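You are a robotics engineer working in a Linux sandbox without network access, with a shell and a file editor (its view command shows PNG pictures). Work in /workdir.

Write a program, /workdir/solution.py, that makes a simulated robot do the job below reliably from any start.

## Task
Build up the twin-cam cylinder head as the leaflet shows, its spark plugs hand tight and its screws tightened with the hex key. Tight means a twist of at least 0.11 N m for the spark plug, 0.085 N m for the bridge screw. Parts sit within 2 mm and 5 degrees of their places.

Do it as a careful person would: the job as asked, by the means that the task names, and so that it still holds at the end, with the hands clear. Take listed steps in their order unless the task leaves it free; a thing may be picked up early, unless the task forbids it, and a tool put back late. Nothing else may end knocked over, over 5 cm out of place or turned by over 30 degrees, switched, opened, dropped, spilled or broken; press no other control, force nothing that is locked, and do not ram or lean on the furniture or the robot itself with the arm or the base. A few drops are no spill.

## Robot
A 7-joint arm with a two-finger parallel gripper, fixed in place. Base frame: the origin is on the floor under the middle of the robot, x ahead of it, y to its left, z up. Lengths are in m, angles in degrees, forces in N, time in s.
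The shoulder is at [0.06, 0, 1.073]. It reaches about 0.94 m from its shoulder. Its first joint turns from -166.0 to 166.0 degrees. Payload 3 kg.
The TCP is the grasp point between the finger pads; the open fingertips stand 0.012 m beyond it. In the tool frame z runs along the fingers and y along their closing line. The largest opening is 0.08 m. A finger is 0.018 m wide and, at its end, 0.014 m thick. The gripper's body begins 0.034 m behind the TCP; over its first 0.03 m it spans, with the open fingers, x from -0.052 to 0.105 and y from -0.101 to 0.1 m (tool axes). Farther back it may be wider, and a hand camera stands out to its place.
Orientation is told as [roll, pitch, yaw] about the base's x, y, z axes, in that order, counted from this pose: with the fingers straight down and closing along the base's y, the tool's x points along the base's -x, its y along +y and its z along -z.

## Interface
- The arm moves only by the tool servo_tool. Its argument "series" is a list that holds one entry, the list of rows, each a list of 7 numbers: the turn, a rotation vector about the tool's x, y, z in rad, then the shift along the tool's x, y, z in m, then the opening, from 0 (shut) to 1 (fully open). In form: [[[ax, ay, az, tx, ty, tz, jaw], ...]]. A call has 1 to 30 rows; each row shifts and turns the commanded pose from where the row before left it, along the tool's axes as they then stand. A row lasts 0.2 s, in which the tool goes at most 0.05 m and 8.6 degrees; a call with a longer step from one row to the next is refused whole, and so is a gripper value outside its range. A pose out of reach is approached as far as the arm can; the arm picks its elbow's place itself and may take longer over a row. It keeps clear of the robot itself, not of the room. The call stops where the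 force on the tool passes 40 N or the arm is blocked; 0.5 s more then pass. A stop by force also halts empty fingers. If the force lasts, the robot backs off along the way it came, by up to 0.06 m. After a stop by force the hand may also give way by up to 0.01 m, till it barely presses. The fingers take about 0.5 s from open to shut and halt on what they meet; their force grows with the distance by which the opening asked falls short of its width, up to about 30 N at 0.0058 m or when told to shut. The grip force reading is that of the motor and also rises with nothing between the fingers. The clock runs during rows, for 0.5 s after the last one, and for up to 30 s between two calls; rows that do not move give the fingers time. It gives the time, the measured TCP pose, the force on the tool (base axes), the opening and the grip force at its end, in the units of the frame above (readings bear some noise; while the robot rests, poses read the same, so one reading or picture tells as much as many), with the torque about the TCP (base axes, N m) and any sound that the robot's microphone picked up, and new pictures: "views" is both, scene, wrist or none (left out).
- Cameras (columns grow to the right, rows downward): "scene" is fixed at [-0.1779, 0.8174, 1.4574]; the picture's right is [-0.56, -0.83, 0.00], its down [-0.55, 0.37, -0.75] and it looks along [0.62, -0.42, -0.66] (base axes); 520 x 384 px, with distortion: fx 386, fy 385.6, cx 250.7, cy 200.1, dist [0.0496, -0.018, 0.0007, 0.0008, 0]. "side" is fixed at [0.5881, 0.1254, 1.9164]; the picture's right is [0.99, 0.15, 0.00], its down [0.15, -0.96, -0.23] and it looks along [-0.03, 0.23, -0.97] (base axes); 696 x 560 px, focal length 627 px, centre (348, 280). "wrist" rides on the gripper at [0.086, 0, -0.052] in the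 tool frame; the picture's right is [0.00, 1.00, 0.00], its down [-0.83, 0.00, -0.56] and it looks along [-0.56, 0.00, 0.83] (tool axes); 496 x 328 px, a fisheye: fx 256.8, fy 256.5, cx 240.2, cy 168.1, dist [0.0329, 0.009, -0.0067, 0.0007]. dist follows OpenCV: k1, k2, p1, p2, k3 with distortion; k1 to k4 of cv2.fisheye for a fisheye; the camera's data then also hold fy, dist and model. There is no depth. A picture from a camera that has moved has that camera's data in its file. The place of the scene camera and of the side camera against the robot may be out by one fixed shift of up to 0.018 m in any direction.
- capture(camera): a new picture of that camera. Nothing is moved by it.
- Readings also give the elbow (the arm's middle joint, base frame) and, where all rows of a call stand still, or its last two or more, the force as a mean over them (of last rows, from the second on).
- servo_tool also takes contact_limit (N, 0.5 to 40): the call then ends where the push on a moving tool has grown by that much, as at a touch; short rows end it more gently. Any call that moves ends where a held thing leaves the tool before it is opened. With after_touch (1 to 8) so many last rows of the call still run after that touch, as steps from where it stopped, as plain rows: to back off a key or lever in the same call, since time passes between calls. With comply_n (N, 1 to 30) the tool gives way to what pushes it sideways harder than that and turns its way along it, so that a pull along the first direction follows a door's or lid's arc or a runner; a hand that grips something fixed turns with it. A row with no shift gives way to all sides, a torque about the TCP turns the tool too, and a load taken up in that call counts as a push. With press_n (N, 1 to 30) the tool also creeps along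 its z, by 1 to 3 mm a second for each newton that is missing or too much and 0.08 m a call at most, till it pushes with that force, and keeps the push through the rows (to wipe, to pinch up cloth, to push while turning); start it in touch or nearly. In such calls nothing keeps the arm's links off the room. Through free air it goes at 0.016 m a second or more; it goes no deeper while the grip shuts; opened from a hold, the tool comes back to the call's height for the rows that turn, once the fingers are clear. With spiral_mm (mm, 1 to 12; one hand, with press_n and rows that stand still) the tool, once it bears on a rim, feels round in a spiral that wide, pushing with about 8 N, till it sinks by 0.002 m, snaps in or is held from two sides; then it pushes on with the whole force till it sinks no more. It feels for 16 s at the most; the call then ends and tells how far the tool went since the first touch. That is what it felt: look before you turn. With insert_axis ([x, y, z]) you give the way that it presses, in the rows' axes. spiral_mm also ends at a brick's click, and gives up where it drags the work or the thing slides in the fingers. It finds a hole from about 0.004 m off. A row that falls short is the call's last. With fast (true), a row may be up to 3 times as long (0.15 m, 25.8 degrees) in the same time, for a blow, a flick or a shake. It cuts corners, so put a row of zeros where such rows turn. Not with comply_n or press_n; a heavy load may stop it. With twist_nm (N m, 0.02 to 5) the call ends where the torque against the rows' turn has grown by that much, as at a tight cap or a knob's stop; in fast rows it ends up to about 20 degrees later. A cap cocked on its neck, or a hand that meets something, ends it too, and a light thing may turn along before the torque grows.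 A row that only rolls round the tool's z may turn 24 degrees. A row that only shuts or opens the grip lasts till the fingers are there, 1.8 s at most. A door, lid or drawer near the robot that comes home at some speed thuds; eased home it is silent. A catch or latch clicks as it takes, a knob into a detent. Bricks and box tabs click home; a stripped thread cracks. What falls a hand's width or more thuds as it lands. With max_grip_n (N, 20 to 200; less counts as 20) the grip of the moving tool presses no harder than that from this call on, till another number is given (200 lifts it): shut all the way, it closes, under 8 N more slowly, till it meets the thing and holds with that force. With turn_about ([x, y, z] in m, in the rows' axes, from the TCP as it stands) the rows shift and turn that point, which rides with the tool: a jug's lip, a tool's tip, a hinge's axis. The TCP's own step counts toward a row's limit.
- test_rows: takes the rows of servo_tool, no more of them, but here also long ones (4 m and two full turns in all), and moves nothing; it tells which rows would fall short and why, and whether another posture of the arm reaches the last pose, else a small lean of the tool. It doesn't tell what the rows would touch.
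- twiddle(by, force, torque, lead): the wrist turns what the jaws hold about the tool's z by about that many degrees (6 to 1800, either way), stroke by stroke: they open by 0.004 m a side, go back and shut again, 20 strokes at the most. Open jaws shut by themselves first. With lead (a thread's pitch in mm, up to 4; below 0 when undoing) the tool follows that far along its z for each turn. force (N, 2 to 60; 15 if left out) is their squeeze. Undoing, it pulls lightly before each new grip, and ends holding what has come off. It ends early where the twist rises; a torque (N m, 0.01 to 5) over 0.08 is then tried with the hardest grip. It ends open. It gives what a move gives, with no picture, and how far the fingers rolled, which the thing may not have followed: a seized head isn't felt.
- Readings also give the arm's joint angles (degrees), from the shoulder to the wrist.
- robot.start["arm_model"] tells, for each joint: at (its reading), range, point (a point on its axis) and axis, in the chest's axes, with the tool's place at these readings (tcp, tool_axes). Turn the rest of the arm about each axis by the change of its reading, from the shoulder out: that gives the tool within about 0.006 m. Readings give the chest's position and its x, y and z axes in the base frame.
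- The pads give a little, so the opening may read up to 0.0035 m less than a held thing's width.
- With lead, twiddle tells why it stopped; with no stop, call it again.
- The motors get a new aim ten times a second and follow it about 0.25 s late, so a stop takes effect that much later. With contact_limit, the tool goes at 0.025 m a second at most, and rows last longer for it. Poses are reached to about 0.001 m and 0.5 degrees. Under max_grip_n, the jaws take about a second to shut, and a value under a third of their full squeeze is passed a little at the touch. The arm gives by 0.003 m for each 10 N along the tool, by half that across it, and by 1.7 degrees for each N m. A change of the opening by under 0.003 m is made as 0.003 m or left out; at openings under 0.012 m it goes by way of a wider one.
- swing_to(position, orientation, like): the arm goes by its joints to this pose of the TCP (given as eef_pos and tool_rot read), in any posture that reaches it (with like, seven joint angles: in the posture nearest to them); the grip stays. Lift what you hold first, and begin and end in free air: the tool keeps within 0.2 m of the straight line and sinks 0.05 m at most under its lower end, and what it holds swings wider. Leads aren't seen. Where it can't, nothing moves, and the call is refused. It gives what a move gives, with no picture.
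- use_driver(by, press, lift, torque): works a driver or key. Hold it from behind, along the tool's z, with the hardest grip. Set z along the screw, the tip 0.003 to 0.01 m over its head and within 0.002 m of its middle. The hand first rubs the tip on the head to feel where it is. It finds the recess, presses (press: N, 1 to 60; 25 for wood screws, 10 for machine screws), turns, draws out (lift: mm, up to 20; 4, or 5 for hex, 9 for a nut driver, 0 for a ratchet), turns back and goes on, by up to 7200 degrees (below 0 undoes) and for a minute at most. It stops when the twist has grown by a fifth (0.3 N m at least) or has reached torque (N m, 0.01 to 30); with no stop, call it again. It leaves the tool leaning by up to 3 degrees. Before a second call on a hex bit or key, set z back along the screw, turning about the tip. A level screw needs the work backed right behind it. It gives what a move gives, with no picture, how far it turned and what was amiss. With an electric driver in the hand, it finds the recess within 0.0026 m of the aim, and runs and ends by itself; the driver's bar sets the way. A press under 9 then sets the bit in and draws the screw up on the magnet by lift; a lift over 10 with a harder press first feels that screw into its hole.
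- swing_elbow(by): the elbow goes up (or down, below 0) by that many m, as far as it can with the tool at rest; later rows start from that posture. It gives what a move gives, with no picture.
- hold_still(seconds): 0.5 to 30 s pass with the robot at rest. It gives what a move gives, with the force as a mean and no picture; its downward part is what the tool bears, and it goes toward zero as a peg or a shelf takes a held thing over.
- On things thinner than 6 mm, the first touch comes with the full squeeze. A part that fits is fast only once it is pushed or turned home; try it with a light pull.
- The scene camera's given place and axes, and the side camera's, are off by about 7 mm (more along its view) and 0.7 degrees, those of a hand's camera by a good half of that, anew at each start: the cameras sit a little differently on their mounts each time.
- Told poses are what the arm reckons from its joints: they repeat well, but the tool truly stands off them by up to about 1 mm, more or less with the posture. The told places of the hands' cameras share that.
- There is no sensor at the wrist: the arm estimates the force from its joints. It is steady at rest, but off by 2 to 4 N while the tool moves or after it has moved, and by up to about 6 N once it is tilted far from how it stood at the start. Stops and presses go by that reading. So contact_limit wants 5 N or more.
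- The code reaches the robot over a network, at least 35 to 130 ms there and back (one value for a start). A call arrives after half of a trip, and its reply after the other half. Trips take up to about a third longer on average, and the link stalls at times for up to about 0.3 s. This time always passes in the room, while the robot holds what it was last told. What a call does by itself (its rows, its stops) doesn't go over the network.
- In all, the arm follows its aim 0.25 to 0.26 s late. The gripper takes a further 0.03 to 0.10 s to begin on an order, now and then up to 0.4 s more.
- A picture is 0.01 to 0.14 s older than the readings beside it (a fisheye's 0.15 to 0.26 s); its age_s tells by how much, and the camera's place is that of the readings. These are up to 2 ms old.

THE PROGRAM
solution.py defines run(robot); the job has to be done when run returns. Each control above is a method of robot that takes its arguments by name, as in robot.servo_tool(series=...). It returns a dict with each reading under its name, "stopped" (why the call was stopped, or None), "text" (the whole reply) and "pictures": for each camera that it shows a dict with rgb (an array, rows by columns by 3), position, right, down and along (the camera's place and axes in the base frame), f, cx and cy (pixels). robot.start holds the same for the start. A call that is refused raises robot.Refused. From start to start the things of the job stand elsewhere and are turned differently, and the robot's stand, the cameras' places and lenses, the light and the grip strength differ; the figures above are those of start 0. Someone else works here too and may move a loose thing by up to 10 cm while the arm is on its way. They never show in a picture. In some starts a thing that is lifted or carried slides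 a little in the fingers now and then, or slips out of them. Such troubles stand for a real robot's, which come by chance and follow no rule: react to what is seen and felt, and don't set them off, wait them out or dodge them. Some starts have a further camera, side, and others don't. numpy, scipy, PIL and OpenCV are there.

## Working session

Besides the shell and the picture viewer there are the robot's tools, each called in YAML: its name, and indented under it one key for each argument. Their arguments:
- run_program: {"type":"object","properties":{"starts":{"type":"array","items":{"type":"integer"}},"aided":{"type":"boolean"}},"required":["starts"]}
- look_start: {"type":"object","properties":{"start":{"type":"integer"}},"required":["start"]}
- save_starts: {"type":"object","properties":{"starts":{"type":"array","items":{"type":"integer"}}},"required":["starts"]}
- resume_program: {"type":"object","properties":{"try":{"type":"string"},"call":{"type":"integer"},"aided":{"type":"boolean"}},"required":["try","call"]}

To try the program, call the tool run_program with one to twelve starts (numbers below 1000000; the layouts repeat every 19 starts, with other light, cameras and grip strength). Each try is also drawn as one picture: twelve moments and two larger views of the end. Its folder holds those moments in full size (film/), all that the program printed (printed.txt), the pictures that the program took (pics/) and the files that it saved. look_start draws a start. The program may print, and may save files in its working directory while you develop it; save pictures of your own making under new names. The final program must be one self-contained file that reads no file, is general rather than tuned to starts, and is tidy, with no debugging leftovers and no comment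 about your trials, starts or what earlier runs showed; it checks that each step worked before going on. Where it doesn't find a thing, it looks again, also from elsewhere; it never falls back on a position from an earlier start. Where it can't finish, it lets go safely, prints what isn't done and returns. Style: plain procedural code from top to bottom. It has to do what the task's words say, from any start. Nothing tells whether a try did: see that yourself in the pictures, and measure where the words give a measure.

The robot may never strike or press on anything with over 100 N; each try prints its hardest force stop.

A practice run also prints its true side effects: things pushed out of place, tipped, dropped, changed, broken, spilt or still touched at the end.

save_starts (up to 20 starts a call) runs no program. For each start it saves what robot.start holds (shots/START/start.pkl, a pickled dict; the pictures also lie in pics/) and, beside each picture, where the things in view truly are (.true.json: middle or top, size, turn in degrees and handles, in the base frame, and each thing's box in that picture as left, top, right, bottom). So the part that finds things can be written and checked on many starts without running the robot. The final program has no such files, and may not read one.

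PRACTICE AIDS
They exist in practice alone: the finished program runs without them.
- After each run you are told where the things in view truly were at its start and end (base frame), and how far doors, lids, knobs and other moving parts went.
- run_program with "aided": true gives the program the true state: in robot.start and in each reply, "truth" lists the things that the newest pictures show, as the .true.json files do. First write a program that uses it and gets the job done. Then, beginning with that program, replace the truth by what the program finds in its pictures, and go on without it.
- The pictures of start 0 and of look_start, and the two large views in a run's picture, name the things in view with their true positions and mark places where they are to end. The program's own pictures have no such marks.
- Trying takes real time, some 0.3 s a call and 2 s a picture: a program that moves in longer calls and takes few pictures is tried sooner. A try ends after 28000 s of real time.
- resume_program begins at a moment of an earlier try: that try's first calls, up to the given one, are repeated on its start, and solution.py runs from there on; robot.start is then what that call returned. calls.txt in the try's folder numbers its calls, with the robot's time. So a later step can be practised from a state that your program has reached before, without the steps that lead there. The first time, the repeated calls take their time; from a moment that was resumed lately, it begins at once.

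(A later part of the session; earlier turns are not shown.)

```bash
cd /workdir; cat src/45_find_head* src/60_plan* src/65_move*
```

```text
def viewpoint(target, distance, spin=0.0, lean=0.0):
    """The tool pose at which the hand's camera looks at a point from this distance."""
    pose = posture(target, spin, lean)
    return shift(-pose[:3, :3] @ apply(room['mount'], distance * Z)) @ pose


def start_up(robot):
    start = robot.start
    arm.update(robot=robot, model=start['arm_model'], chest=np.array(start['chest position']),
               jaw=1.0, load=None, failed=[], blocked=[], aim=np.eye(4))
    take_readings(start)
    room.clear()
    things.clear()
    room['bench'] = 0.74
    room['told mount'] = room['mount'] = inverse(arm['pose']) @ camera(start['pictures']['wrist'])['pose']


def glances():
    """Pictures that may show the head: first those of the fixed cameras, then the hand's from all round the robot."""
    for name in ('scene', 'side'):
        if name in arm['robot'].start['pictures']:
            yield camera(arm['robot'].start['pictures'][name])
    for yaw in (0, 45, 90, 135, -45, -90, -135):
        travel(viewpoint(apply(turn(Z, yaw), (0.65, 0, room['bench'])), 0.45, 0, -10), 0.3)
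        yield look()


def measure_head(cam):
    """Take pictures from all round the head, and fix its pose and the camera's mount by them."""
    cams, middle = [cam], room['head'][:3, 3]
    for spin in (-100, -30, 45, 120, 195):
        travel(posture(middle + 0.1 * Z, spin), DECK + 0.1)
        cams.append(look())
    for leans in ((25, 15), (-25, -15, -5)):
        views = [viewpoint(middle, 0.2, 0, lean) for lean in leans]
        travel(views[solve_joints(views)[1].argmax()], DECK + 0.1)
        cams.append(look())
    learn_wood(cams)
    return calibrate(cams)


def find_head():
    bench, mount = room['bench'], room['mount']
    for guess in map(spot_green_plate, glances()):
        if guess is not None:
            travel(viewpoint(guess, 0.32, 0, -10), 0.21)
            cam = look()
            score, room['head'] = match_deck(cam, guess)
            if score > 0.4 and measure_head(cam):
                things.append(dict(kind='head', pose=room['head'], fitted=True))
                return
            room.update(bench=bench, mount=mount)
            del room['head']
    raise Lost('the cylinder head is not to be found')


# ---------------------------------------------------------------- room for the hand

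MAP = np.array([0.8, 0.5])      # half the size of the height map, in the head's frame; a cell is 1 mm wide
PLAY = 0.0035                   # how far an open finger stands off the thing that it takes or leaves


def map_frame(slope):
    """Base frame to map. With a slope, the map is sheared: it shows the room for a hand that comes in aslant."""
    shear = np.eye(4)
    shear[:2, 2] = np.negative(slope)
    return shear @ shift(*MAP, DECK) @ inverse(room['head'])


def heights(thing, slope):
    """The cells of the height map that a thing covers, and its heights there over the bench."""
    key = thing['pose'].tobytes(), slope
    if key not in thing.setdefault('mapped', {}):
        pose = map_frame(slope) @ thing['pose']
        corners = apply(pose, corners_of(thing['kind']))[:, :2]
        low, high = (np.clip(ends * 1000, 0, 2000 * MAP).astype(int)
                     for ends in (corners.min(0), corners.max(0) + 0.002))
        cells = np.mgrid[low[0]:high[0], low[1]:high[1], 1000:1001].transpose(1, 2, 3, 0)[:, :, 0] / 1000
        top = 1 - cast(SHAPES[thing['kind']], apply(inverse(pose), cells), -inverse(pose)[:3, 2])[0]
        thing['mapped'][key] = np.s_[low[0]:high[0], low[1]:high[1]], top
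    return thing['mapped'][key]


def relief(margin, without=None, slope=(0, 0), kinds=tuple(SHAPES)):
    """The height map of all things of these kinds but one, each grown sideways by a margin."""
    level = np.zeros((2000 * MAP).astype(int), np.float32)
    for thing in things:
        if thing is not without and thing is not arm['load'] and thing['kind'] in kinds:
            cells, top = heights(thing, slope)
            level[cells] = np.maximum(level[cells], top)
    disc = cv2.getStructuringElement(cv2.MORPH_ELLIPSE, (int(2000 * margin) + 1,) * 2)
    return cv2.dilate(level, disc), map_frame(slope)


def headroom(terrain, poses, points):
    """For each pose, the least height of its points over a height map."""
    level, poses = terrain[0], np.float32(terrain[1] @ poses)
    at = poses[:, :3, :3] @ np.float32(points).swapaxes(-1, -2) + poses[:, :3, 3:]
    rows, columns = (np.clip(at[:, i] * 1000 + 0.5, 0, level.shape[i] - 1).astype(np.int32) for i in (0, 1))
    return (at[:, 2] - level[rows, columns]).min(1)


def skin(low, high, step):
    """Points on the faces of a box that is given in mm."""
    axes = [np.linspace(a, b, int(np.ceil((b - a) / step)) + 1) for a, b in zip(low, high)]
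    points = np.stack(np.meshgrid(*axes), -1).reshape(-1, 3)
    return points[((points == low) | (points == high)).any(1)] / 1000


FINGER = np.vstack([skin((-9, 0, -6), (9, 14.5, 12), 3.7), skin((-9, 6, -15), (9, 21, -9), 6),
                    skin((-9, 4, -34), (9, 26, -20), 7)])
BODY = np.array([((-20, -101, -68), (20, 101, -34)), ((-35, -101, -100), (35, 101, -75)),
                 ((-52, -22, -82), (-25, 22, -45)), ((30, -19, -100), (108, 19, -66)),
                 ((56, -19, -60), (103, 19, -58)), ((74, -19, -52), (96, 19, -49)),
                 ((-42, -101, -165), (42, 45, -103)), ((-20, 45, -130), (20, 101, -103)),
                 ((-45, -45, -260), (45, 45, -170))])
PALM = np.vstack([skin(*ends, step) for ends, step in zip(BODY, (10, 14, 10, 13, 10, 10, 19, 19, 23))])
BALL = np.array([(x, y, -np.sqrt(0.058 ** 2 - x * x - y * y))
                 for x, y, _ in grid(0.056, 0.056, 0.016).reshape(-1, 3) if np.hypot(x, y) < 0.058])


def fingers(opening):
    return np.vstack([(FINGER + opening / 2 * Y) * [1, side, 1] for side in (-1, 1)])


def arm_headroom(terrain, joints):
    """The same for the arm's wrist and forearm, whose shell bulges to one side."""
    _, axes, points = chain(joints)
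    balls = [points[:, 5] + back * (points[:, 3] - points[:, 5]) + aside * axes[:, 5] for back, aside in
             ((0, -0.005), (0, 0.04), (0, 0.075), (0.15, 0.07), (0.3, 0.07), (0.2, 0), (0.4, 0), (0.7, 0), (1, 0))]
    shell = np.concatenate([ball[:, None] + BALL for ball in balls], 1)
    return headroom(terrain, np.tile(np.eye(4), (len(joints), 1, 1)), shell)


def strain(joints):
    """Grows from zero as a posture comes near the ends of the joints' ranges."""
    low, high = np.array(arm['model']['range']).T
    low[3] = 18
    return (np.clip(1 - np.minimum(joints - low, high - joints) / 25, 0, 1) ** 2).sum(1)


def surroundings(thing, slope=(0, 0)):
    """Height maps without a thing, grown by several margins in mm."""
    return {margin: relief(margin / 1000, thing, slope) for margin in (1, 4, 8, 13)}


def times_among(tools, tried):
    """For each of these tool poses, how many of the tried ones are much the same."""
    return sum((np.linalg.norm(tools[:, :3, 3] - tool[:3, 3], axis=1) < 0.02)
               & (np.abs(tools - tool).max((1, 2)) < 0.3) for tool in tried)


def tool_costs(tools, openings, maps):
    """How awkward each of these tool poses is; infinity where the hand has no room or the arm does not reach."""
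    cost = (angle(tools[:, :3, 2], -Z) / 35) ** 2 + 4 * np.abs(tools[:, 2, 1])
    good = (tools[:, 2, 2] < -0.45) & (np.abs(tools[:, 2, 1]) < 0.72)
    for opening in np.unique(openings[good]):
        some = np.flatnonzero(good & (openings == opening))
        good[some] = headroom(maps[1], tools[some], fingers(opening)) > 0.0004
        some = some[good[some]]
        cost[some] += sum(weight * (headroom(maps[margin], tools[some], fingers(opening)) < 0)
                          for margin, weight in ((4, 1.5), (8, 0.5)))
    good[good] = headroom(maps[4], tools[good], PALM) > 0.002
    if good.any():
        joints, reached = solve_joints(tools[good])
        spare = arm_headroom(maps[8], joints)
        cost[good] += (4 * strain(joints) + np.clip(2 - headroom(maps[13], tools[good], PALM) / 0.004, 0, 2)
                       + np.clip(2 - spare / 0.025, 0, 2))
        good[good] = reached & (spare > 0.01)
    good &= times_among(tools, arm['blocked']) < 2
    return np.where(good, cost + 6 * times_among(tools, arm['failed']), np.inf)


# ---------------------------------------------------------------- ways to hold things
# A grip is the tool's pose in the thing's frame, the thing's width there, a cost, and what it is good for:
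# to fit the thing into its place, to carry it, to drag it between the fingers, or to press on it with shut fingers.

FIT, CARRY, DRAG, PRESS = ANY_USE = 0, 1, 2, 3


def grip(middle, closing, pointing, width, cost, use, within=np.eye(4)):
    """The pads' middle lies at a point given in mm. The hand may take it either way round."""
    axes = np.array([np.cross(closing, pointing), closing, pointing]).T
    pose = frame(axes, np.array(middle) / 1000) @ shift(0, 0, -0.003)
    return [dict(pose=within @ pose @ turn(Z, half), width=width / 1000, cost=cost, use=use,
                 opening=0.0 if use == PRESS else min(width / 1000 + 2 * PLAY, 0.08)) for half in (0, 180)]


def slanted(degrees, toward=X):
    """Down the z axis, leaning toward another axis."""
    return np.sin(np.radians(degrees)) * toward - np.cos(np.radians(degrees)) * Z


def corner(degrees):
    """How far a pad reaches beyond its middle, in mm, when the hand leans by this much."""
    return 9 * (abs(np.sin(np.radians(degrees))) + abs(np.cos(np.radians(degrees))))


SLANTS = 0, -15, 15, -30, 30, -43, 43


def stem_grips(at, width, depths, fits):
    """Grips across a plug or a screw; the pads reach past its axis by one of the depths."""
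    return [g for n, depth in enumerate(depths) for slant in (35, 45, 55, 70, 90, 110, 125, 135)
            for g in grip((depth - corner(slant), 0, at), Y, slanted(slant), width,
                          1.5 * n + (abs(slant - 45) / 20 if fits and slant < 60 else 0),
                          FIT if fits and slant < 60 and n < 2 else CARRY)]


def skew_grips(kind, at, skews, tips, asides=(0,), slants=SLANTS):
    """Grips at an angle to a lying plug or screw, which turns between the pads.

    They take it so far from its middle, the pads stand aside by so much, and the fingertips end at these heights (mm).
    """
    rest, grips = STOCK[kind][1][0], []
    axis = 1000 * apply(rest, (size_of(kind) / 2 + at / 1000) * Z)[2] * Z
    for skew, aside in product(skews, asides):
        within = inverse(rest) @ shift(at / 1000, 0, 0) @ turn(Z, skew)
        points = 1000 * apply(inverse(within), surface_of(kind))
        between = points[abs(points[:, 0] - aside) < 12, 1]
        cost = 3 + abs(np.sin(np.radians(2 * skew))) + abs(aside) / 4
        for (n, tip), slant in product(enumerate(tips), slants):
            middle = np.array([aside, (between.min() + between.max()) / 2, tip + corner(slant)])
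            if np.abs(apply(turn(Y, slant), middle - axis)[::2]).max() < 7.7:       # the axis lies between the pads
                grips += grip(middle, Y, slanted(slant), np.ceil(np.ptp(between)), cost + n, CARRY, within)
    return grips


def press_grips(points, within=np.eye(4)):
    """The shut fingertips on top of a thing, at one of these points in mm."""
    return [g for point in points for yaw in range(0, 180, 15) for slant in SLANTS
            for g in grip((0, 0, corner(slant)), Y, slanted(slant), 0, 3, PRESS,
                          within @ shift(np.array(point) / 1000) @ turn(Z, yaw) @ shift(offset(slant) / 1000, 0, 0))]


def offset(slant):
    """Where the pads' middle lies, in mm, from the lowest edge of fingertips that lean by this much."""
    return 9 * np.sign(slant) * (np.cos(np.radians(slant)) - abs(np.sin(np.radians(slant))))


def tappet_grips(width):
    return ([g for slant in (0, 10, 20, 30, 40)
             for g in grip((0, 0, 11.7 + corner(slant)), Y, slanted(slant), width, 0, FIT)]
            + [g for x, z, slant in ((0, 14, 15), (0, 14, 30), (0, 14, 45), (-7, 18, 47), (0, 9, 155), (0, 9, 180))
               for g in grip((x, 0, z), Y, slanted(slant), width, 1 - x / 3, CARRY)]
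            + [g for slant in range(45, 136, 15)
               for g in grip((-3, 0, 12 + (90 - slant) / 15), Y, slanted(slant), width, 2, CARRY)]
            + [g for slant in (0, 15) for roll in (-12, 12)
               for g in grip((0, 0, 0), Y, slanted(slant), width + 3, 3, CARRY, shift(0, 0, 0.02) @ turn(X, roll))]
            + [g for slant in (0, 15, 30, 45)
               for g in grip((offset(slant), 0, 24 + corner(slant)), Y, slanted(slant), 0, 3, PRESS)])


def cam_grips(balance):
    """Grips on a camshaft. The farther from its point of balance it is held, the sooner it tips in the fingers."""
    stations = [(-42, z, 0, 17.6, z / 2 + 1, FIT) for z in (-2, 0, 1.5)] + [(-6, -3.5, 0, 17.6, 0, FIT)]
    stations += [(1 if slant > 20 else -4, 0, slant, 17.6, 1 + abs(slant) / 15, FIT) for slant in (0, -15, 15, -30, 30)]
    stations += [(42, 0, 0, 17.6, 5, DRAG), (-88, 0, 0, 22, 5, DRAG), (-86, 0, -20, 22, 5, DRAG)]
    stations += [(90, 0, slant, 22, 5, DRAG) for slant in (20, 0, -20, -40)]
    across = [g for x, z, slant, width, cost, use in stations for roll in (*range(0, 360, 6), -9, -15)
              for g in grip((x, 0, z), Y, slanted(slant), width,
                            cost + 7 * (abs(x - balance) > 30 and use == FIT), use, turn(X, roll))]
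    return across + [g for roll in range(-180, 180, 10)
                     for g in grip((0, 0, 18.3), X, -Z, 61.4, 4, CARRY if abs(roll) < 45 else DRAG, turn(X, roll))]


def bridge_grips(side, use):
    return ([g for at in (0, -14, 14, -26, 26, -45, 45, -62, 62) for slant in SLANTS
             for g in grip((0, at, 3.5 + corner(slant)), X, slanted(slant, Y), 18, abs(at) / 12 + abs(slant) / 30,
                           use if abs(at) < 30 else DRAG, side)]
            + press_grips([(0, at, 18) for at in (0, -45, 45)], side))


def key_grips():
    """Grips across the handle; on its ends, to set a fallen key upright; and for moving the key as it lies."""
    flat, steep = inverse(STOCK['key'][1][1]), SLANTS + (-53, 53)
    return ([g for slant in steep
             for g in grip((0, 0, -3 if slant else 0), Y, slanted(slant), 16.5, 0, CARRY if slant else FIT)]
            + [g for slant in steep for g in grip((0, 0, 0), X, slanted(slant, Y), 73.5, 1, CARRY)]
            + [g for slant in (-55, -45, 45, 55)
               for g in grip((0, -5.7 * np.sign(slant), 0), X, slanted(slant, Y), 73.5, 3, CARRY)]
            + [g for x in (-22, 22) for slant in SLANTS
               for g in grip((x, 0, 1.5 + corner(slant)), Y, slanted(slant), 19.4, 3, CARRY, flat)]
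            + [g for slant in (0, -15, 15)
               for g in grip((0, 23, 1.5 + corner(slant)), X, slanted(slant, Y), 14, 3, CARRY, flat)]
            + [g for y in (45, 70, 90) for slant in SLANTS
               for g in grip((0, y, 1 + corner(slant)), X, slanted(slant, Y), 6, 4, DRAG, flat)]
            + press_grips([(x, 0, 16.4) for x in (0, -22, 22)], flat))


GRIPS = {
    'plug': stem_grips(50, 12, (8.5, 6, 4), True) + stem_grips(27, 21, (8,), False) + stem_grips(59, 12, (6,), False)
            + skew_grips('plug', 7, (-45, -30, -15, 15, 30, 45, 90), (1.5, 6))
            + press_grips([(-11, 0, 20), (12, 0, 16), (25, 0, 16)], inverse(STOCK['plug'][1][0])),
    'screw': stem_grips(27.7, 10, (3.9, 2.5), True) + stem_grips(12, 6, (2.7,), False)
             + skew_grips('screw', 0, range(-75, 91, 15), (0.8, 2.5))
             + skew_grips('screw', 12, (*range(-50, 51, 10), -80, 80, 90), (0.8,), (0, -4, 4, -7, 7),
                          SLANTS + (-36, 36)),
    'large tappet': tappet_grips(30),
    'small tappet': tappet_grips(26),
    'inlet cam': cam_grips(-44),
    'exhaust cam': cam_grips(-22),
    'bridge': [g for n, side in enumerate(SIDES) for g in bridge_grips(side, CARRY if n else FIT)],
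    'key': key_grips(),
}


def sound_grips(kind, grips):
    """Those grips in which the thing keeps clear of the hand's body, and the camera sees the tip of an upright key."""
    points, sound = surface_of(kind), []
    for grip in grips:
        near = 1000 * apply(inverse(grip['pose']), points)
        near = near[near[:, 2] < -30, None]
        if not ((near > BODY[:, 0] - 2) & (near < BODY[:, 1] + 2)).all(2).any():
            eye = apply(grip['pose'], (0.086, 0, -0.052))
            from_above = kind == 'key' and grip['pose'][2, 2] <= -0.5
            if not from_above or np.isinf(cast(SHAPES[kind][:1], eye, unit([0.8 * TIP - eye]))[0]):
                sound.append(grip)
    return sound


GRIPS = {kind: sound_grips(kind, grips) for kind, grips in GRIPS.items()}


def likenesses(kind, pose):
    """All poses in which a thing looks and fits just as in this one."""
    return np.array([pose @ turn(Z, a) for a in range(0, 360, 10 if kind in ROUND else 360 if kind in CAMS else 180)])


def levelled(kind, pose):
    """A screw whose head lies on the bench is taken as if it lay flat, even where its tip rests on something."""
    head = apply(pose, 0.0277 * Z)
    if kind != 'screw' or abs(pose[2, 2]) > 0.5 or head[2] > room['bench'] + 0.008:
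        return pose
    return shift(*head[:2], room['bench']) @ turn(Z, heading(pose[:3, 2])) @ shift(-0.0121, 0, 0) @ STOCK[kind][1][0]


def grip_costs(kind, pose, uses, maps, wanted=True):
    """For each grip on a thing in this pose, its cost and the tool's pose. Only wanted grips with these uses count."""
    poses, openings, costs, use = (np.array([g[key] for g in GRIPS[kind]])
                                   for key in ('pose', 'opening', 'cost', 'use'))
    tools = likenesses(kind, levelled(kind, pose))[:, None] @ poses
    tried = np.zeros(tools.shape[:2], bool) | (np.isin(use, uses) & wanted)
    table = np.full(tried.shape, np.inf)
    table[tried] = tool_costs(tools[tried], np.broadcast_to(openings, tried.shape)[tried], maps)
    return table.min(0) + costs, tools[table.argmin(0), np.arange(len(costs))]


# ---------------------------------------------------------------- getting about

def hand_points():
    """Points on the hand and on what it holds, in the tool's frame."""
    load = [apply(arm['held'], surface_of(arm['load']['kind']))] if arm['load'] else []
    return np.vstack([fingers(arm['opening']), PALM] + load)


def raised(poses, joints, levels):
    """Poses that the arm reaches with these joint angles, at higher levels; drawn in where those are out of reach."""
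    steps = np.maximum(0, levels - poses[:, 2, 3])[:, None] * Z
    wrists = chain(joints)[2][:, 5] - SHOULDER + steps
    steps[:, :2] = -1.1 * unit(wrists[:, :2]) * np.maximum(0, np.linalg.norm(wrists, axis=1) - STRETCH)[:, None]
    return np.array([shift(step) @ pose for step, pose in zip(steps, poses)])


def route(goal, height):
    """Poses along the arm's own easy way to a goal, at least this high over the bench, and clear of all things."""
    joints = np.linspace(solve_joints([arm['pose']], [arm['joints']])[0][0], solve_joints([goal])[0][0], 150)
    fine = chain(joints)[0]
    fine[0], fine[-1] = arm['pose'], goal
    level = np.maximum(fine[:, 2, 3], room['bench'] + height)
    if things:
        ground, to_map = relief(0.02)
        terrain = np.maximum(ground, 0.015), to_map
        clear = np.minimum(headroom(terrain, fine, hand_points()), arm_headroom(terrain, joints) - 0.025)
        level = maximum_filter1d(np.maximum(level, fine[:, 2, 3] + 0.02 - clear), 15)
    fine = raised(fine, joints, np.minimum(np.maximum.accumulate(level), np.maximum.accumulate(level[::-1])[::-1]))
    poses = [fine[0]]
    for pose in fine:
        off, askew = apart(poses[-1], pose)
        if off > 0.03 or askew > 6.3:
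            poses.append(pose)
    return poses + [fine[-1]]


def travel(goal, height=0.0):
    """Go over everything on the bench, and down to a pose. If its posture hinders it, the arm swings round high up."""
    try:
        move(*route(goal, height), goal)
    except Trouble:
        check_grip()
        high = raised(np.array([arm['pose'], goal]), np.array([arm['joints'], *solve_joints([goal])[0]]),
                      room['bench'] + 0.34)
        send(rows_along(high[:1]))
        angles = Rotation.from_matrix((high[1] @ DOWN)[:3, :3]).as_euler('xyz', degrees=True)
        call('swing_to', position=high[1][:3, 3].tolist(), orientation=angles.tolist(),
             like=solve_joints(high[1:])[0][0].tolist())
        move(high[1], goal)
    check_grip()


def make_room(goal):
    """Raise the elbow if the arm, the way it stands, would come too near something at a goal just below."""
    for needed in (0.02, 0.004):
        if arm_headroom(relief(0.008), solve_joints([goal], [arm['joints']])[0])[0] > needed:
            return
        call('swing_elbow', by=0.2)
    raise Trouble('there is no room for the arm')


def pictures_of(place, distance, n, facing=-Z):
    """Pictures of a place from n sides, as unlike as can be, facing about this way and past what the hand holds."""
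    views = np.array([viewpoint(place, distance + extra, spin, lean) @ shift(0, 0.07 if arm['load'] else 0, 0)
                      for extra in (0, 0.07) for spin in (-90, 0, 90, 180) for lean in (-20, 0, 20, 35, 50)])
    sights, maps = (views @ room['mount'])[:, :3, 2], surroundings(None)
    costs = tool_costs(views, np.full(len(views), 0.08), maps) + np.repeat([0, 3], len(views) // 2)
    spins = np.array([abs(spin_of(view) - spin_of(arm['pose'])) for view in views])
    costs += angle(sights, facing) / (20 if n > 1 else 5) + spins / 200
    costs[headroom(maps[13], views, hand_points()) < 0.015] = np.inf
    cams, spread = [], np.full(len(views), 45.0)
    for _ in range(n):
        best = np.argmin(costs - spread / 6)
        if np.isinf(costs[best]):
            raise Trouble('there is no room to look')
        travel(views[best], 0.1)
        cams.append(look())
        spread = np.minimum(spread, angle(sights, sights[best]))
    return cams


def take_stock(rows):
    search(survey(rows), dict(pose=room['head'] @ shift(0, -0.02, -DECK), half=(0.66, 0.32)))


def is_gone(cams, thing):
    """Whether pictures that ought to show a thing's outline do not."""
    outline, pose, seen, shown = outline_among(thing, thing['pose']), thing['pose'], 0, 0
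    for cam in cams:
        marks = outline(apply(inverse(pose), cam['pose'][:3, 3]))
        if len(marks):
            seen += edge_strength(cam, marks, pose[None]).sum()
            shown += sample(cam['clear'], project(cam, apply(pose, marks[None, :, :3]))).sum()
    return shown > 30 and seen < 0.2 * shown


def look_round(place, doubted=None):
    """Look afresh at the bench round a place: forget what has gone from there, and search for all that is missing."""
    below = np.array([*place[:2], room['bench']])
    cams = pictures_of(below, 0.24 + np.clip(place[2] - room['bench'] - 0.02, 0, 0.06), 3)
    gone = []
    for thing in things:
        near = thing['kind'] != 'leaflet' and np.linalg.norm((thing['pose'][:3, 3] - below)[:2]) < 0.18
        if not thing['fitted'] and thing is not arm['load'] and (thing is doubted or near and is_gone(cams, thing)):
            gone.append(thing)
    for thing in gone:
        forget(thing)
    tall = [thing for thing in gone if middle_of(thing['kind'], thing['pose'])[2] > room['bench'] + 0.05]
    search(cams, dict(pose=shift(below), half=(0.24, 0.24)), tall)
    for thing in gone:
        if thing['kind'] in missing():
            x, y, _ = apply(inverse(room['head']), middle_of(thing['kind'], thing['pose']))
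            cams = survey([(np.clip(y + aside, -0.25, 0.15), 0.28, x + aside * np.array([-1, 1]))
                           for aside in (-0.09, 0.09)])
            search(cams, dict(pose=room['head'] @ shift(x, y, -DECK), half=(0.3, 0.3)))


def find_again(thing):
    """A thing may not be where it was thought to be: look for it near there."""
    look_round(middle_of(thing['kind'], thing['pose']), thing)


def loose(kind):
    """The things of a kind that are not fitted. If none is known, the whole bench is searched."""
    for rows in (FIRST_ROWS, SECOND_ROWS, None):
        found = [thing for thing in of_kind(kind) if not thing['fitted']]
        if found:
            return found
        if rows is None:
            raise Lost('no %s is to be found' % kind)
        take_stock(rows)
```

```bash
cd /workdir; cat src/70_handle*
```

```text
# ---------------------------------------------------------------- taking and putting

# Things that hold the key or a camshaft: where that then stands in their frames, and how deep it has gone in.
HOSTS = {'stand': ([(0, 0, 0.112)], 0.030), 'block': ([(-0.095, 0, 0.111), (-0.035, 0, 0.111)], 0.011),
         'rack': ([(0, -0.04, 0.036), (0, 0.04, 0.036)], 0.011)}
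EMPTY = 0.001       # fingers that shut further than this hold nothing


def hosts(kind):
    return of_kind('rack') if kind in CAMS else of_kind('block') + of_kind('stand') if kind == 'key' else []


def has_slipped():
    return arm['load'] is not None and arm['opening'] < max(arm['width'] - 0.003, EMPTY)


def check_grip():
    if has_slipped():
        raise Trouble('the %s has slipped out of the fingers' % arm['load']['kind'])


def way_out(tool, way=Z):
    """The way along which open fingers come and go; a rolled hand keeps square to their closing line."""
    roll = tool[2, 1]
    return way if abs(roll) < 0.08 else (Z - roll * tool[:3, 1]) / (1 - roll ** 2)


def stand_off(tools, way):
    """The poses from which open fingers come in along a way to these poses of the tool."""
    terrain, points = relief(0.004), np.vstack([fingers(0.08), PALM])
    lifts = np.full(len(tools), 0.045)
    for _ in range(20):
        poses = np.array([shift(lift * way_out(tool, way)) @ tool for lift, tool in zip(lifts, tools)])
        lifts += 0.005 * (headroom(terrain, poses, points) < 0.008)
    return poses


def approach(thing, tool, opening, way=Z):
    """Look at a thing from above and bring the fingers down to it. Gives False if it is not just where it was."""
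    kind, before, above = thing['kind'], thing['pose'], stand_off([tool], way)[0] @ inverse(tool)
    arm['aim'], way = tool, way_out(tool, way)
    travel(above @ tool)
    if not thing['fitted'] and refit([look()], thing, reaches=(10, 6, 4, 2)) < 0.45:
        arm['failed'].append(tool)
        thing['pose'] = before
        find_again(thing)
        return False
    off, askew = apart(before, thing['pose'])
    if off > 0.002 or askew > 4:
        return False
    tool = thing['pose'] @ inverse(before) @ tool
    make_room(tool)
    set_jaws(opening)
    move(shift(-0.006 * way) @ above @ tool)
    if lower(tool) > 0.003:
        arm['blocked'].append(tool)
        move(above @ tool, step=0.015)
        look_round(tool[:3, 3])
        raise Trouble('the fingers met something on the way to the %s' % kind)
    return True


def grasp(thing, number):
    """Shut the fingers on a thing. They centre it and set it square, but do not shift it along the pads."""
    grip = GRIPS[thing['kind']][number]
    nominal = inverse(grip['pose'])
    seen = min(inverse(arm['pose']) @ likenesses(thing['kind'], thing['pose']),
               key=lambda pose: np.abs(pose - nominal).sum())
    error = seen @ grip['pose']
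    set_jaws(0)
    if arm['opening'] < EMPTY or not (grip['use'] > FIT or abs(arm['opening'] + 0.0008 - grip['width']) < 0.002):
        set_jaws(grip['opening'])
        rise(0.04, way_out(arm['pose']))
        find_again(thing)
        raise Trouble('the fingers did not get hold of the %s' % thing['kind'])
    held = shift(error[0, 3], 0, error[2, 3]) @ turn(Y, np.degrees(error[0, 2])) @ nominal
    arm.update(load=thing, grip=grip, number=number, held=held, width=arm['opening'])


def seeming_shift(cam, points, a, b):
    """How far apart, in m across the line of sight, these points of a thing are in two poses."""
    sights = [apply(pose, points) - cam['pose'][:3, 3] for pose in (a, b)]
    return (np.radians(angle(*sights)) * np.linalg.norm(sights[0], axis=1)).mean()


def gauge(cam):
    """See how the load sits in the fingers, in which it may have slid or turned. Tells how far it has moved there."""
    cam, thing = mount_camera(dict(cam)), arm['load']
    pose = cam['tool'] @ arm['held']
    outline = outline_among(thing, pose)
    marks = outline(apply(inverse(pose), cam['pose'][:3, 3]))
    slides = np.mgrid[-3:10.1:0.8, -9:9.1:1.5, -10:10.1:1].reshape(3, -1).T
    poses = np.array([shift(0, 0, -down / 1000) @ cam['tool'] @ shift(along / 1000, 0, 0) @ turn(Y, tilt) @ arm['held']
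                      for down, along, tilt in slides])
    strength = edge_strength(cam, marks, poses)
    crosswise, far = abs(marks[:, 3:6] @ arm['held'][1, :3]) > 0.7, apply(arm['held'], marks[:, :3])[:, 2] > 0.06
    scores = sum(strength[:, group].mean(1) for group in (crosswise & far, crosswise & ~far, ~crosswise) if group.any())
    best = poses[np.argmax(scores / (scores.max() + 1e-6) - np.abs(slides) @ [0.006, 0.01, 0.008])]
    seen, share = fit_pose([cam], outline, best, (0.001, 0.0003, 0.001, 0.5, 1, 0.5), (4, 2.5, 2), cam['tool'])
    moved = seeming_shift(cam, corners_of(thing['kind']), pose, seen)
    if share > 0.4 and (moved > 0.003 or thing['kind'] == 'key'):
        arm['held'] = inverse(cam['tool']) @ seen
        return moved
    return 0.0


def gauge_key(tool):
    """See how the key sits in the fingers, near a pose of the tool, where the bare bench lies behind its tip."""
    steps = sorted(grid(0.24, 0.24, 0.02).reshape(-1, 3), key=np.linalg.norm)
    poses = np.array([shift(step) @ tool for step in steps])
    tip, terrain = apply(arm['held'], TIP), relief(0.02)
    sight = tip - room['mount'][:3, 3]
    behind = tip + np.linspace(0, (room['bench'] - apply(tool, tip)[2]) / (tool[2, :3] @ sight), 30)[:, None] * sight
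    good = (headroom(terrain, poses, behind) > -0.001) & (headroom(terrain, poses, hand_points()) > 0.005)
    good &= inward(poses[:, :3, 3] + tool[:3, :3] @ behind[-1]) > 0
    good[good] = solve_joints(poses[good])[1]
    travel(poses[good.argmax()])
    gauge(look())


def let_go():
    """Open the fingers a little, and draw them off."""
    thing = arm['load']
    thing['pose'] = upright(thing['kind'], arm['pose'] @ arm['held'])
    arm['load'] = None
    set_jaws(max(arm['grip']['opening'], arm['opening'] + 2 * PLAY))
    rise(0.04, way_out(arm['pose']))


def aimed(tool):
    """A tool pose that was planned for the grip as it should be, set right for the grip as it is."""
    return tool @ inverse(arm['grip']['pose']) @ inverse(arm['held'])


def set_down(tool):
    """Put the load down on the bench, and see how it has come to lie."""
    thing, arm['aim'] = arm['load'], tool
    travel(shift(0, 0, 0.03) @ tool)
    make_room(tool)
    lower(shift(0, 0, 0.0005) @ tool)
    let_go()
    find_again(thing)


def insert(tool, depth, host=None):
    """Lower the load into a hole or a bearing, which guides it over a last stretch of this depth, and let go of it."""
    kind, arm['aim'] = arm['load']['kind'], tool
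    hover = shift(0, 0, depth + (0.045 if kind in CAMS else 0.028))
    if kind == 'key':
        gauge_key(hover @ tool)
    travel(hover @ aimed(tool))
    cam = look()
    if host:
        before = host['pose']
        if shown([cam], host) < 0.55 or refit([cam], host) < 0.4:
            host['pose'] = before
            if refit(pictures_of(middle_of(host['kind'], before), 0.22, 3), host) > 0.4:
                return insert(host['pose'] @ inverse(before) @ tool, depth)
            find_again(host)
            raise Trouble('the %s is not where it was' % host['kind'])
        tool = host['pose'] @ inverse(before) @ tool
    if kind in RODS + ('bridge',) and gauge(cam):
        raise Trouble('the %s has slid in the fingers' % kind)
    goal = aimed(tool)
    make_room(goal)
    settle(shift(0, 0, depth + 0.006) @ goal)
    if lower(goal) > 0.002:
        push_down(10, **{} if kind in CAMS else dict(spiral_mm=4))
    check_grip()
    if arm['pose'][2, 3] > goal[2, 3] + depth - 0.003:
        rise(depth + 0.02)
        raise Trouble('the %s does not go into its place' % kind)
    let_go()


def stow(tool):
    """Put the key into its stand or the block, or a camshaft into the rack, whichever the tool's pose is meant for."""
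    thing = arm['load']
    kind, place = thing['kind'], (tool @ inverse(arm['grip']['pose']))[:2, 3]
    host = min(hosts(kind), key=lambda host: np.linalg.norm(host['pose'][:2, 3] - place) / size_of(host['kind']))
    insert(tool, HOSTS[host['kind']][1], host)
    if locate(pictures_of(middle_of(kind, thing['pose']), 0.22, 3), thing) < 0.45:
        find_again(thing)
        raise Trouble('the %s has not stayed in the %s' % (kind, host['kind']))


# ---------------------------------------------------------------- choosing grips and stopovers

SPOTS = grid(0.65, 0.35, 0.005) - DECK * Z      # places on the bench, in the head's frame


def inward(points):
    """How far points lie inside the part of the bench over which things were found spread."""
    spots = apply(inverse(room['head']), points)[..., :2]
    return np.minimum(spots - room['spread'].min(0), room['spread'].max(0) - spots).min(-1)


def gaps(thing, height):
    """For each spot, how far it is to any other thing that is higher than this."""
    level, to_map = relief(0, thing)
    cells = tuple((apply(to_map @ room['head'], SPOTS)[..., :2] * 1000).astype(int).transpose(2, 0, 1))
    return cv2.distanceTransform(np.uint8(level <= height), cv2.DIST_L2, 3)[cells] / 1000


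def worth(thing):
    """How well each spot suits a thing that is to be taken from there: clear of others, and in easy reach."""
    places, half = apply(room['head'], SPOTS), size_of(thing['kind']) / 2
    return (np.minimum(gaps(thing, 0.001) / (half + 0.05), 1) + np.minimum(gaps(thing, 0.06) / (half + 0.15), 1)
            + np.minimum(inward(places) / (half + 0.04), 1) - ((radius(places) - 0.6) / 0.3) ** 2)


def safe_rests(thing):
    """The ways in which a thing may be left on the bench. A camshaft would roll away."""
    kind, fallen = thing['kind'], thing['pose'][2, 2] < 0.5
    rests = STOCK[kind][1]
    if kind in CAMS or kind == 'key':
        return rests[1:] if kind == 'key' and fallen else []
    if kind == 'bridge' and fallen:
        return [*SIDES[:3], ON_END]
    return rests if kind in TAPPETS else rests[:1]


def stopovers(thing):
    """Poses in which a thing can be left on the way, to be taken anew."""
    kind, rests, poses = thing['kind'], safe_rests(thing), []
    if hosts(kind):
        turns = ([turn(Z, yaw) @ turn(X, roll) for yaw in (0, 180) for roll in range(0, 360, 18)] if kind in CAMS
                 else [turn(Z, yaw) for yaw in range(0, 180, 15)])
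        held = np.array([host['pose'] @ shift(spot) @ way
                         for host in hosts(kind) for spot in HOSTS[host['kind']][0] for way in turns])
        poses += list(held[headroom(relief(0, thing), held, surface_of(kind)) > (-0.004 if kind in CAMS else -0.04)])
    if rests:
        value, terrain, points = worth(thing), relief(0.012, thing), apply(rests[0], surface_of(kind)) * [1, 1, 0]
        for _ in range(2 if kind in TAPPETS else 4):
            spot = SPOTS[np.unravel_index(value.argmax(), value.shape)]
            value[np.linalg.norm(SPOTS - spot, axis=2) < 0.12] = -np.inf
            for yaw in range(0, 360, 90 if kind in TAPPETS else 30):
                place = room['head'] @ shift(spot) @ turn(Z, yaw)
                if inward(apply(place, points)).min() > 0 and headroom(terrain, place[None], points)[0] > -0.001:
                    poses += [place @ rest for rest in rests]
    return poses


def by_stopovers(thing, to_go):
    """For each grip, the cost of reaching the goal by way of stopovers, and the tool's pose at the first of them."""
    kind, maps, tables = thing['kind'], surroundings(thing), []
    for pose in stopovers(thing):
        costs, tools = grip_costs(kind, pose, (FIT, CARRY), maps)
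        tables.append((costs, costs, tools))
        for tilt in (-22, 22) if kind in TAPPETS else ():       # let go of aslant, a tappet settles by itself
            aslant = shift(0, 0, 0.0047) @ pose @ shift(0, 0, 0.012) @ turn(Y, tilt) @ shift(0, 0, -0.012)
            tables.append((costs + 4, *grip_costs(kind, aslant, (CARRY,), maps)))
    if not tables:
        raise Trouble('there is no room to put the %s down' % kind)
    takes, puts, tools = (np.array(part) for part in zip(*tables))
    onward = to_go
    for _ in range(5):
        total = puts + 5 + (takes + onward).min(1, keepdims=True)
        onward = np.minimum(to_go, total.min(0))
    return total.min(0), tools[total.argmin(0), np.arange(len(to_go))]


def stop_over(tool):
    kind = arm['load']['kind']
    if kind in CAMS or kind == 'key' and (tool @ inverse(arm['grip']['pose']))[2, 2] > 0.5:
        stow(tool)
    else:
        set_down(tool)


def put_aside(to_go=None):
    """Leave the load at a stopover, which suits what is to follow if that is known."""
    thing = arm['load']
    costs, tools = by_stopovers(thing, np.zeros(len(GRIPS[thing['kind']])) if to_go is None else to_go)
    if np.isinf(costs[arm['number']]):
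        raise Trouble('there is no room to put the %s down' % thing['kind'])
    stop_over(tools[arm['number']])


def outward(thing):
    """The slope on which the hand leans away from the nearest side of the head."""
    x, y, _ = apply(inverse(room['head']), middle_of(thing['kind'], thing['pose']))
    return (0.8 * np.sign(x), 0) if abs(x) - 0.02 > abs(y) else (0, 0.8 * np.sign(y))


def best_pick(candidates, to_go):
    """The cheapest way to take one of these things, given what each grip costs from there on."""
    best = dict(cost=np.inf)
    for aslant in (False, True):
        for thing in candidates:
            slope = outward(thing) if aslant else (0, 0)
            way, maps = room['head'][:3, :3] @ (*slope, 1), surroundings(thing, slope)
            costs, tools = grip_costs(thing['kind'], thing['pose'], (FIT, CARRY), maps, np.isfinite(to_go))
            some = np.flatnonzero(np.isfinite(costs))
            if aslant and len(some):
                costs[some[~solve_joints(stand_off(tools[some], way))[1]]] = np.inf
            n = np.argmin(costs + to_go)
            if costs[n] + to_go[n] < best['cost']:
                best = dict(cost=costs[n] + to_go[n], thing=thing, number=n, tool=tools[n], way=way)
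        if np.isfinite(best['cost']):
            break
    return best


def pick_up(plan):
    thing = plan['thing']
    if not approach(thing, plan['tool'], GRIPS[thing['kind']][plan['number']]['opening'], plan['way']):
        return False
    grasp(thing, plan['number'])
    rise(0.045 if thing['kind'] == 'key' else 0.025, plan['way'])
    check_grip()
    return True


def on_head(thing):
    x, y, z = apply(inverse(room['head']), middle_of(thing['kind'], thing['pose']))
    return abs(x) < 0.13 and abs(y) < 0.1 and z > -0.01


def fetch(kind, goal, uses=(FIT,), wanted=True):
    """Get a loose thing into a grip that suits a goal, with stopovers if need be. Gives the tool's pose there."""
    for _ in range(20):
        if arm['load'] and arm['load']['kind'] != kind:
            put_aside()
        strays = [thing for thing in loose(kind) if on_head(thing)][:1]
        to_go, ends = grip_costs(kind, goal, uses, surroundings(strays[0] if strays else None), wanted)
        if np.isinf(to_go.min()):
            raise Trouble('the hand does not get to the place of the %s' % kind)
        if arm['load']:
            if np.isfinite(to_go[arm['number']]):
                return ends[arm['number']]
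            put_aside(to_go)
            continue
        candidates = strays or loose(kind)
        plan = best_pick([thing for thing in candidates
                          if kind in CAMS or not strays and (kind not in RODS or lies_flat(thing))], to_go)
        if plan['cost'] >= to_go.min() + 7:
            via, stops = by_stopovers(candidates[0], to_go)
            detour = best_pick(candidates, via)
            if detour['cost'] < plan['cost']:
                if pick_up(detour):
                    stop_over(stops[detour['number']])
                continue
            if np.isinf(plan['cost']):
                dislodge(candidates, np.minimum(via, to_go) - to_go.min())
                continue
        if pick_up(plan):
            return ends[plan['number']]
    raise Trouble('no %s could be taken' % kind)
```

```bash
cd /workdir; cat src/75_drag*
```

```text
# ---------------------------------------------------------------- things that cannot be lifted where they lie

def plan_drag(thing, to_go):
    """The first of up to three straight drags with the fingers that bring a thing to where it can be lifted."""
    kind, maps, points = thing['kind'], surroundings(thing), surface_of(thing['kind'])
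    spacing = (0.015, 0.0055) if kind in RODS else (0.02, 0.02)         # what rolls is dragged nearly along its axis
    moves = [(a, b) for a in (-1, 0, 1) for b in (-1, 0, 1) if a or b and kind not in RODS]
    axes = turn(Z, heading(thing['pose'][:3, 2 if kind in RODS else 0]))[:3, :2] * spacing
    firm = relief(0.001, thing, kinds=set(SHAPES) - set(ROUND))         # small parts may be pushed aside, at a cost
    least = min(headroom(firm, thing['pose'][None], points)[0], 0) - 0.001
    lifting = np.where([grip['use'] <= CARRY for grip in GRIPS[kind]], to_go, np.inf)
    own, tools = grip_costs(kind, thing['pose'], ANY_USE, maps)
    costs, reached = {(0, 0): own}, {(0, 0): dict(cost=0)}
    for _ in range(3):
        lifts = []
        for cell, before in list(reached.items()):
            for a, b in moves:
                along = costs[cell]
                for n in range(1, 9):
                    last, end = (cell[0] + (n - 1) * a, cell[1] + (n - 1) * b), (cell[0] + n * a, cell[1] + n * b)
                    if end not in costs:
                        pose = shift(axes @ end) @ thing['pose']
                        free, clear = (headroom(terrain, pose[None], points)[0] > least for terrain in (firm, maps[1]))
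                        free &= inward(middle_of(kind, pose)) > -0.005
                        costs[end] = grip_costs(kind, pose, ANY_USE, maps, free)[0] + (0 if clear else 12)
                    along = np.maximum(along, costs[end])
                    if np.isinf(along.min()):
                        break
                    plan = dict(thing=thing, grip=GRIPS[kind][along.argmin()], tool=tools[along.argmin()],
                                step=shift(axes @ end))
                    plan = {**plan, **before, 'cost': before['cost'] + 6 + along.min() + 0.3 * n}
                    if plan['cost'] < reached.setdefault(end, plan)['cost']:
                        reached[end] = plan
                    barely = np.isinf(costs[last] + lifting).all()
                    lifts.append(dict(plan, cost=plan['cost'] + (costs[end] + lifting).min() + 4 * barely))
        best = min(lifts, key=lambda plan: plan['cost'], default=dict(cost=np.inf))
        if np.isfinite(best['cost']):
            break
    return best


def drag(plan):
    thing, grip = plan['thing'], plan['grip']
    if not approach(thing, plan['tool'], grip['opening']):
        return
    start = arm['pose']
    if grip['use'] == PRESS:
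        push_down(8, still(3) + rows_along([plan['step'] @ start], 0.006))
    else:
        set_jaws(0)
        send(rows_along([shift(0, 0, 0.002) @ plan['step'] @ start], 0.005), contact_limit=20)
        set_jaws(grip['opening'])
    thing['pose'] = shift(*(arm['pose'] - start)[:2, 3], 0) @ thing['pose']
    arm['failed'].append(start)
    rise(0.04, way_out(start))
    find_again(thing)


def carried_over(value, toll):
    """For each spot, the best of these values less the tolls on the way to it."""
    for n in range(160):
        neighbours = cv2.getStructuringElement((cv2.MORPH_CROSS, cv2.MORPH_RECT)[n % 2], (3, 3))
        value = np.maximum(value, cv2.dilate(value, neighbours) - toll)
    return value


def prospects(thing, to_go):
    """As a function of places: how easily a thing can be slid from there to a spot where the hand can take it."""
    kind, maps, places, gap = thing['kind'], surroundings(thing), apply(room['head'], SPOTS), gaps(thing, 0.001)
    rest = max(STOCK[kind][1][kind in CAMS:], key=lambda rest: rest[2, :3] @ thing['pose'][2, :3])
    flat = turn(Z, heading((thing['pose'] @ inverse(rest))[:3, 0])) @ rest
    toll = 0.005 * (3 + 3 * (gap < 0.03) + 8 * (gap < 0.013) + 22 * (gap < 0.006) + 30 * (gap == 0)
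                    + 600 * np.clip(radius(places) - 0.87, 0, 1) + 30 * (inward(places) < 0))
    away = np.linalg.norm((places - middle_of(kind, thing['pose']))[..., :2], axis=2)
    ease, value = carried_over(-9.0 * (away > 0.005), toll), np.full(gap.shape, -8.0)
    cells = 6 * np.argwhere(((inward(places) > 0.02) & (away > 0.04))[::6, ::6])
    for cell in sorted(map(tuple, cells), key=lambda cell: -ease[cell]):
        if ease[cell] < (value + ease).max():
            break
        pose = shift(places[cell]) @ flat
        if headroom(maps[8], pose[None], surface_of(kind))[0] > -0.003:
            value[cell] = max(-8, -0.05 * (grip_costs(kind, pose, (FIT, CARRY), maps)[0] + to_go).min())
    value = np.float32(carried_over(value, toll) + 9)
    return lambda places: sample(value, (apply(inverse(room['head']), places) - SPOTS[0, 0])[..., :2] / 0.005)


def shaft_is_clear(tips, turns, among):
    """Whether the key's shaft is clear of these things, for rows of places of its tip, each with a turn of the key."""
    ring = np.array([(*point, 0.1) for point in [(0, 0), *circle(0.0036, 6)]])
    origins = tips[:, :, None] + (ring @ turns.transpose(0, 2, 1))[:, None]
    clear = np.ones(tips.shape[:2], bool)
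    for thing in among:
        if np.linalg.norm(thing['pose'][:3, 3] - tips[0, 0]) < 0.14 + size_of(thing['kind']) / 2:
            ways = -turns[:, None, None, :, 2] @ thing['pose'][:3, :3]
            clear &= cast(SHAPES[thing['kind']], apply(inverse(thing['pose']), origins), ways)[0].min(2) > 0.1
    return clear


def walls_round(thing):
    """As a function of places: how far they are from what would stop a sliding thing, and the way that leads off it."""
    level, to_map = relief(0, thing)
    free = level < apply(thing['pose'], corners_of(thing['kind']))[:, 2].min() - room['bench'] + 0.004
    gap = np.subtract(*(cv2.distanceTransform(np.uint8(side), cv2.DIST_L2, 5) for side in (free, ~free)))
    field = np.float32(np.dstack([gap / 1000, unit(np.dstack(np.gradient(gap))) @ to_map[:2, :2]]))
    return lambda at: np.split(sample(field, 1000 * (at @ to_map[:2, :2].T + to_map[:2, 3])[..., ::-1]), [1], -1)


def pushed_ends(thing, tips):
    """Where the two ends of a thing are, step by step, as the key's tip goes along each of these level paths."""
    middle, size, yaw = cv2.minAreaRect(np.float32(apply(thing['pose'], corners_of(thing['kind']))[:, :2]))
    thick, walls = 0.35 * min(size), walls_round(thing)
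    along = turn(Z, yaw + 90 * (size[1] > size[0]))[:2, 0] * (max(size) / 2 - thick)
    ends, trail, step = np.tile([middle - along, middle + along], (len(tips), 1, 1)), [], tips[:, 1] - tips[:, 0]
    nearest, jammed = np.minimum(walls(ends)[0], thick), False
    for tip in tips.transpose(1, 0, 2):
        axis = ends[:, 1] - ends[:, 0]
        at = np.clip(((tip - ends[:, 0]) * axis).sum(1) / (axis ** 2).sum(1), 0, 1)[:, None]
        away = ends[:, 0] + at * axis - tip
        depth = np.maximum(0, thick + 0.0026 - np.linalg.norm(away, axis=1, keepdims=True))
        rub = step - unit(away) * (step * unit(away)).sum(1, keepdims=True)
        push = unit(away) * depth + unit(rub) * np.minimum(np.linalg.norm(rub, axis=1, keepdims=True), 0.4 * depth)
        jammed = jammed | (depth > 0.0035)
        ends = ends + (push * ~jammed)[:, None] * (np.stack([1 - at, at], 1) / ((1 - at) ** 2 + at ** 2)[:, None])
        gap, off_wall = walls(ends)
        ends = ends + off_wall * np.maximum(0, nearest - gap)
        ends = ends.mean(1, keepdims=True) + unit(ends[:, 1:] - ends[:, :1]) * np.linalg.norm(along) * [[-1], [1]]
        trail.append(ends)
    return np.stack(trail, 1)


def plan_stroke(thing, value, held):
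    """The best way to push a thing a little toward a better place with the tip of the key, which is held so."""
    kind, maps, best = thing['kind'], surroundings(loose('key')[0]), dict(gain=0.003)
    middle, floor = middle_of(kind, thing['pose']), apply(thing['pose'], corners_of(kind))[:, 2].min()
    others = [other for other in things if other is not thing and other['kind'] != 'key']
    ways, reach = circle(1, 24) @ room['head'][:2, :2].T, size_of(kind) / 2
    offsets, lengths = np.linspace(-reach, reach, 17), np.arange(-reach - 0.01, 0.03, 0.002)
    asides = (ways[:, ::-1] * [-1, 1])[:, None, None] * offsets[:, None, None]
    paths = (middle[:2] + ways[:, None, None] * lengths[:, None] + asides).reshape(-1, len(lengths), 2)
    ends = np.pad(pushed_ends(thing, paths), [(0, 0)] * 3 + [(0, 1)])
    values = (0.5 * value(ends.mean(2)) + 0.5 * value(ends).mean(2)).reshape(len(ways), len(offsets), -1)
    gains = values - values[..., :1]
    # The tip may pass a little to either side: a sure gain counts more than a likely one.
    sure, likely = minimum_filter1d(gains, 3, axis=1), uniform_filter1d(gains, 3, axis=1)
    gains = np.maximum(sure, 0.2 * likely).reshape(len(paths), -1)
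    paths = np.pad(paths, [(0, 0), (0, 0), (0, 1)], constant_values=floor + 0.0015)
    turns = np.array([(turn(Z, azimuth(middle) + yaw) @ turn(Y, lean))[:3, :3]
                      for lean in (0, 10, 20, 30, 42) for yaw in range(0, 360, 45 if lean else 360)])
    spins = np.array([turn(Z, spin) @ shift(-TIP) @ inverse(held) for spin in range(0, 360, 30)])
    for i in np.argsort(-gains.max(1)):
        if gains[i].max() < 1.2 * best['gain']:
            break
        tips = paths[i] + 0.0026 * np.hypot(turns[:, 0, 2], turns[:, 1, 2])[:, None, None] * Z
        free, off_it, strokes = shaft_is_clear(tips, turns, others), shaft_is_clear(tips, turns, [thing]), []
        for n in range(len(turns)):
            first = off_it[n].argmin() - 2
            room_for = np.append(free[n, first:], False).argmin()
            if first >= 0 and room_for > 3 and gains[i, first:first + room_for].max() > 1.2 * best['gain']:
                last = first + gains[i, first:first + room_for].argmax()
                strokes += [(last, [frame(turns[n], tips[n, j]) @ spin for j in (first, last)]) for spin in spins]
        if strokes:
            tools = np.array([stroke[1] for stroke in strokes]).reshape(-1, 4, 4)
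            costs = tool_costs(tools, np.full(len(tools), 0.0165), maps)
            for lift in (0, 0.01, 0.02, 0.03):      # the key comes and goes along its shaft
                keys = tools @ held @ shift(0, 0, lift)
                costs[headroom(maps[4], keys, SHAPES['key'][0]['corners']) < 0.003] = np.inf
                costs[headroom(maps[1], keys @ inverse(held), fingers(0.0185)) < 0.001] = np.inf
            nets = gains[i, [stroke[0] for stroke in strokes]] / (1 + costs.reshape(-1, 2).max(1) / 20)
            if nets.max() > best['gain']:
                last, tools = strokes[nets.argmax()]
                best = dict(gain=nets.max(), thing=thing, tools=tools, step=shift((ends[i, last] - ends[i, 0]).mean(0)))
    return best


def best_stroke(kind, to_go, held):
    plans = [plan_stroke(thing, prospects(thing, to_go), held) for thing in loose(kind)]
    return max(plans, key=lambda plan: plan['gain'])


def rake(kind, to_go):
    """Push a thing out with the key's tip, stroke by stroke, till the fingers can take it."""
    for grip in GRIPS['key'][:8:2]:
        if 'thing' in best_stroke(kind, to_go, inverse(grip['pose'])):
            break
    else:
        for thing in loose(kind):
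            find_again(thing)
        raise Trouble('the %s lies where neither the hand nor the key gets at it' % kind)
    aloft = fetch('key', room['head'] @ shift(0, 0, 0.26), (FIT, CARRY), [other is grip for other in GRIPS['key']])
    for _ in range(15):
        gauge_key(aloft)
        plan = best_stroke(kind, to_go, arm['held'])
        if 'thing' not in plan or apart(arm['held'], inverse(grip['pose']))[1] > 8:
            break
        (start, end), thing, back = plan['tools'], plan['thing'], shift(0.03 * (plan['tools'][0] @ arm['held'])[:3, 2])
        arm['aim'] = start
        travel(back @ start)
        make_room(start)
        if lower(start) < 0.003:
            send(rows_along([end], 0.002), contact_limit=15)
            thing['pose'] = plan['step'] @ thing['pose']
        else:
            arm['blocked'].append(start)
        arm['failed'].append(start)
        move(back @ arm['pose'])
        find_again(thing)
        if best_pick(loose(kind), to_go)['cost'] < 18:
            break
    put_aside()


def dislodge(candidates, to_go):
    plan = min((plan_drag(thing, to_go) for thing in candidates), key=lambda plan: plan['cost'])
    if np.isfinite(plan['cost']):
        drag(plan)
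    elif candidates[0]['kind'] == 'key':
        raise Lost('the key lies where the hand cannot get at it')
    else:
        rake(candidates[0]['kind'], to_go)
```

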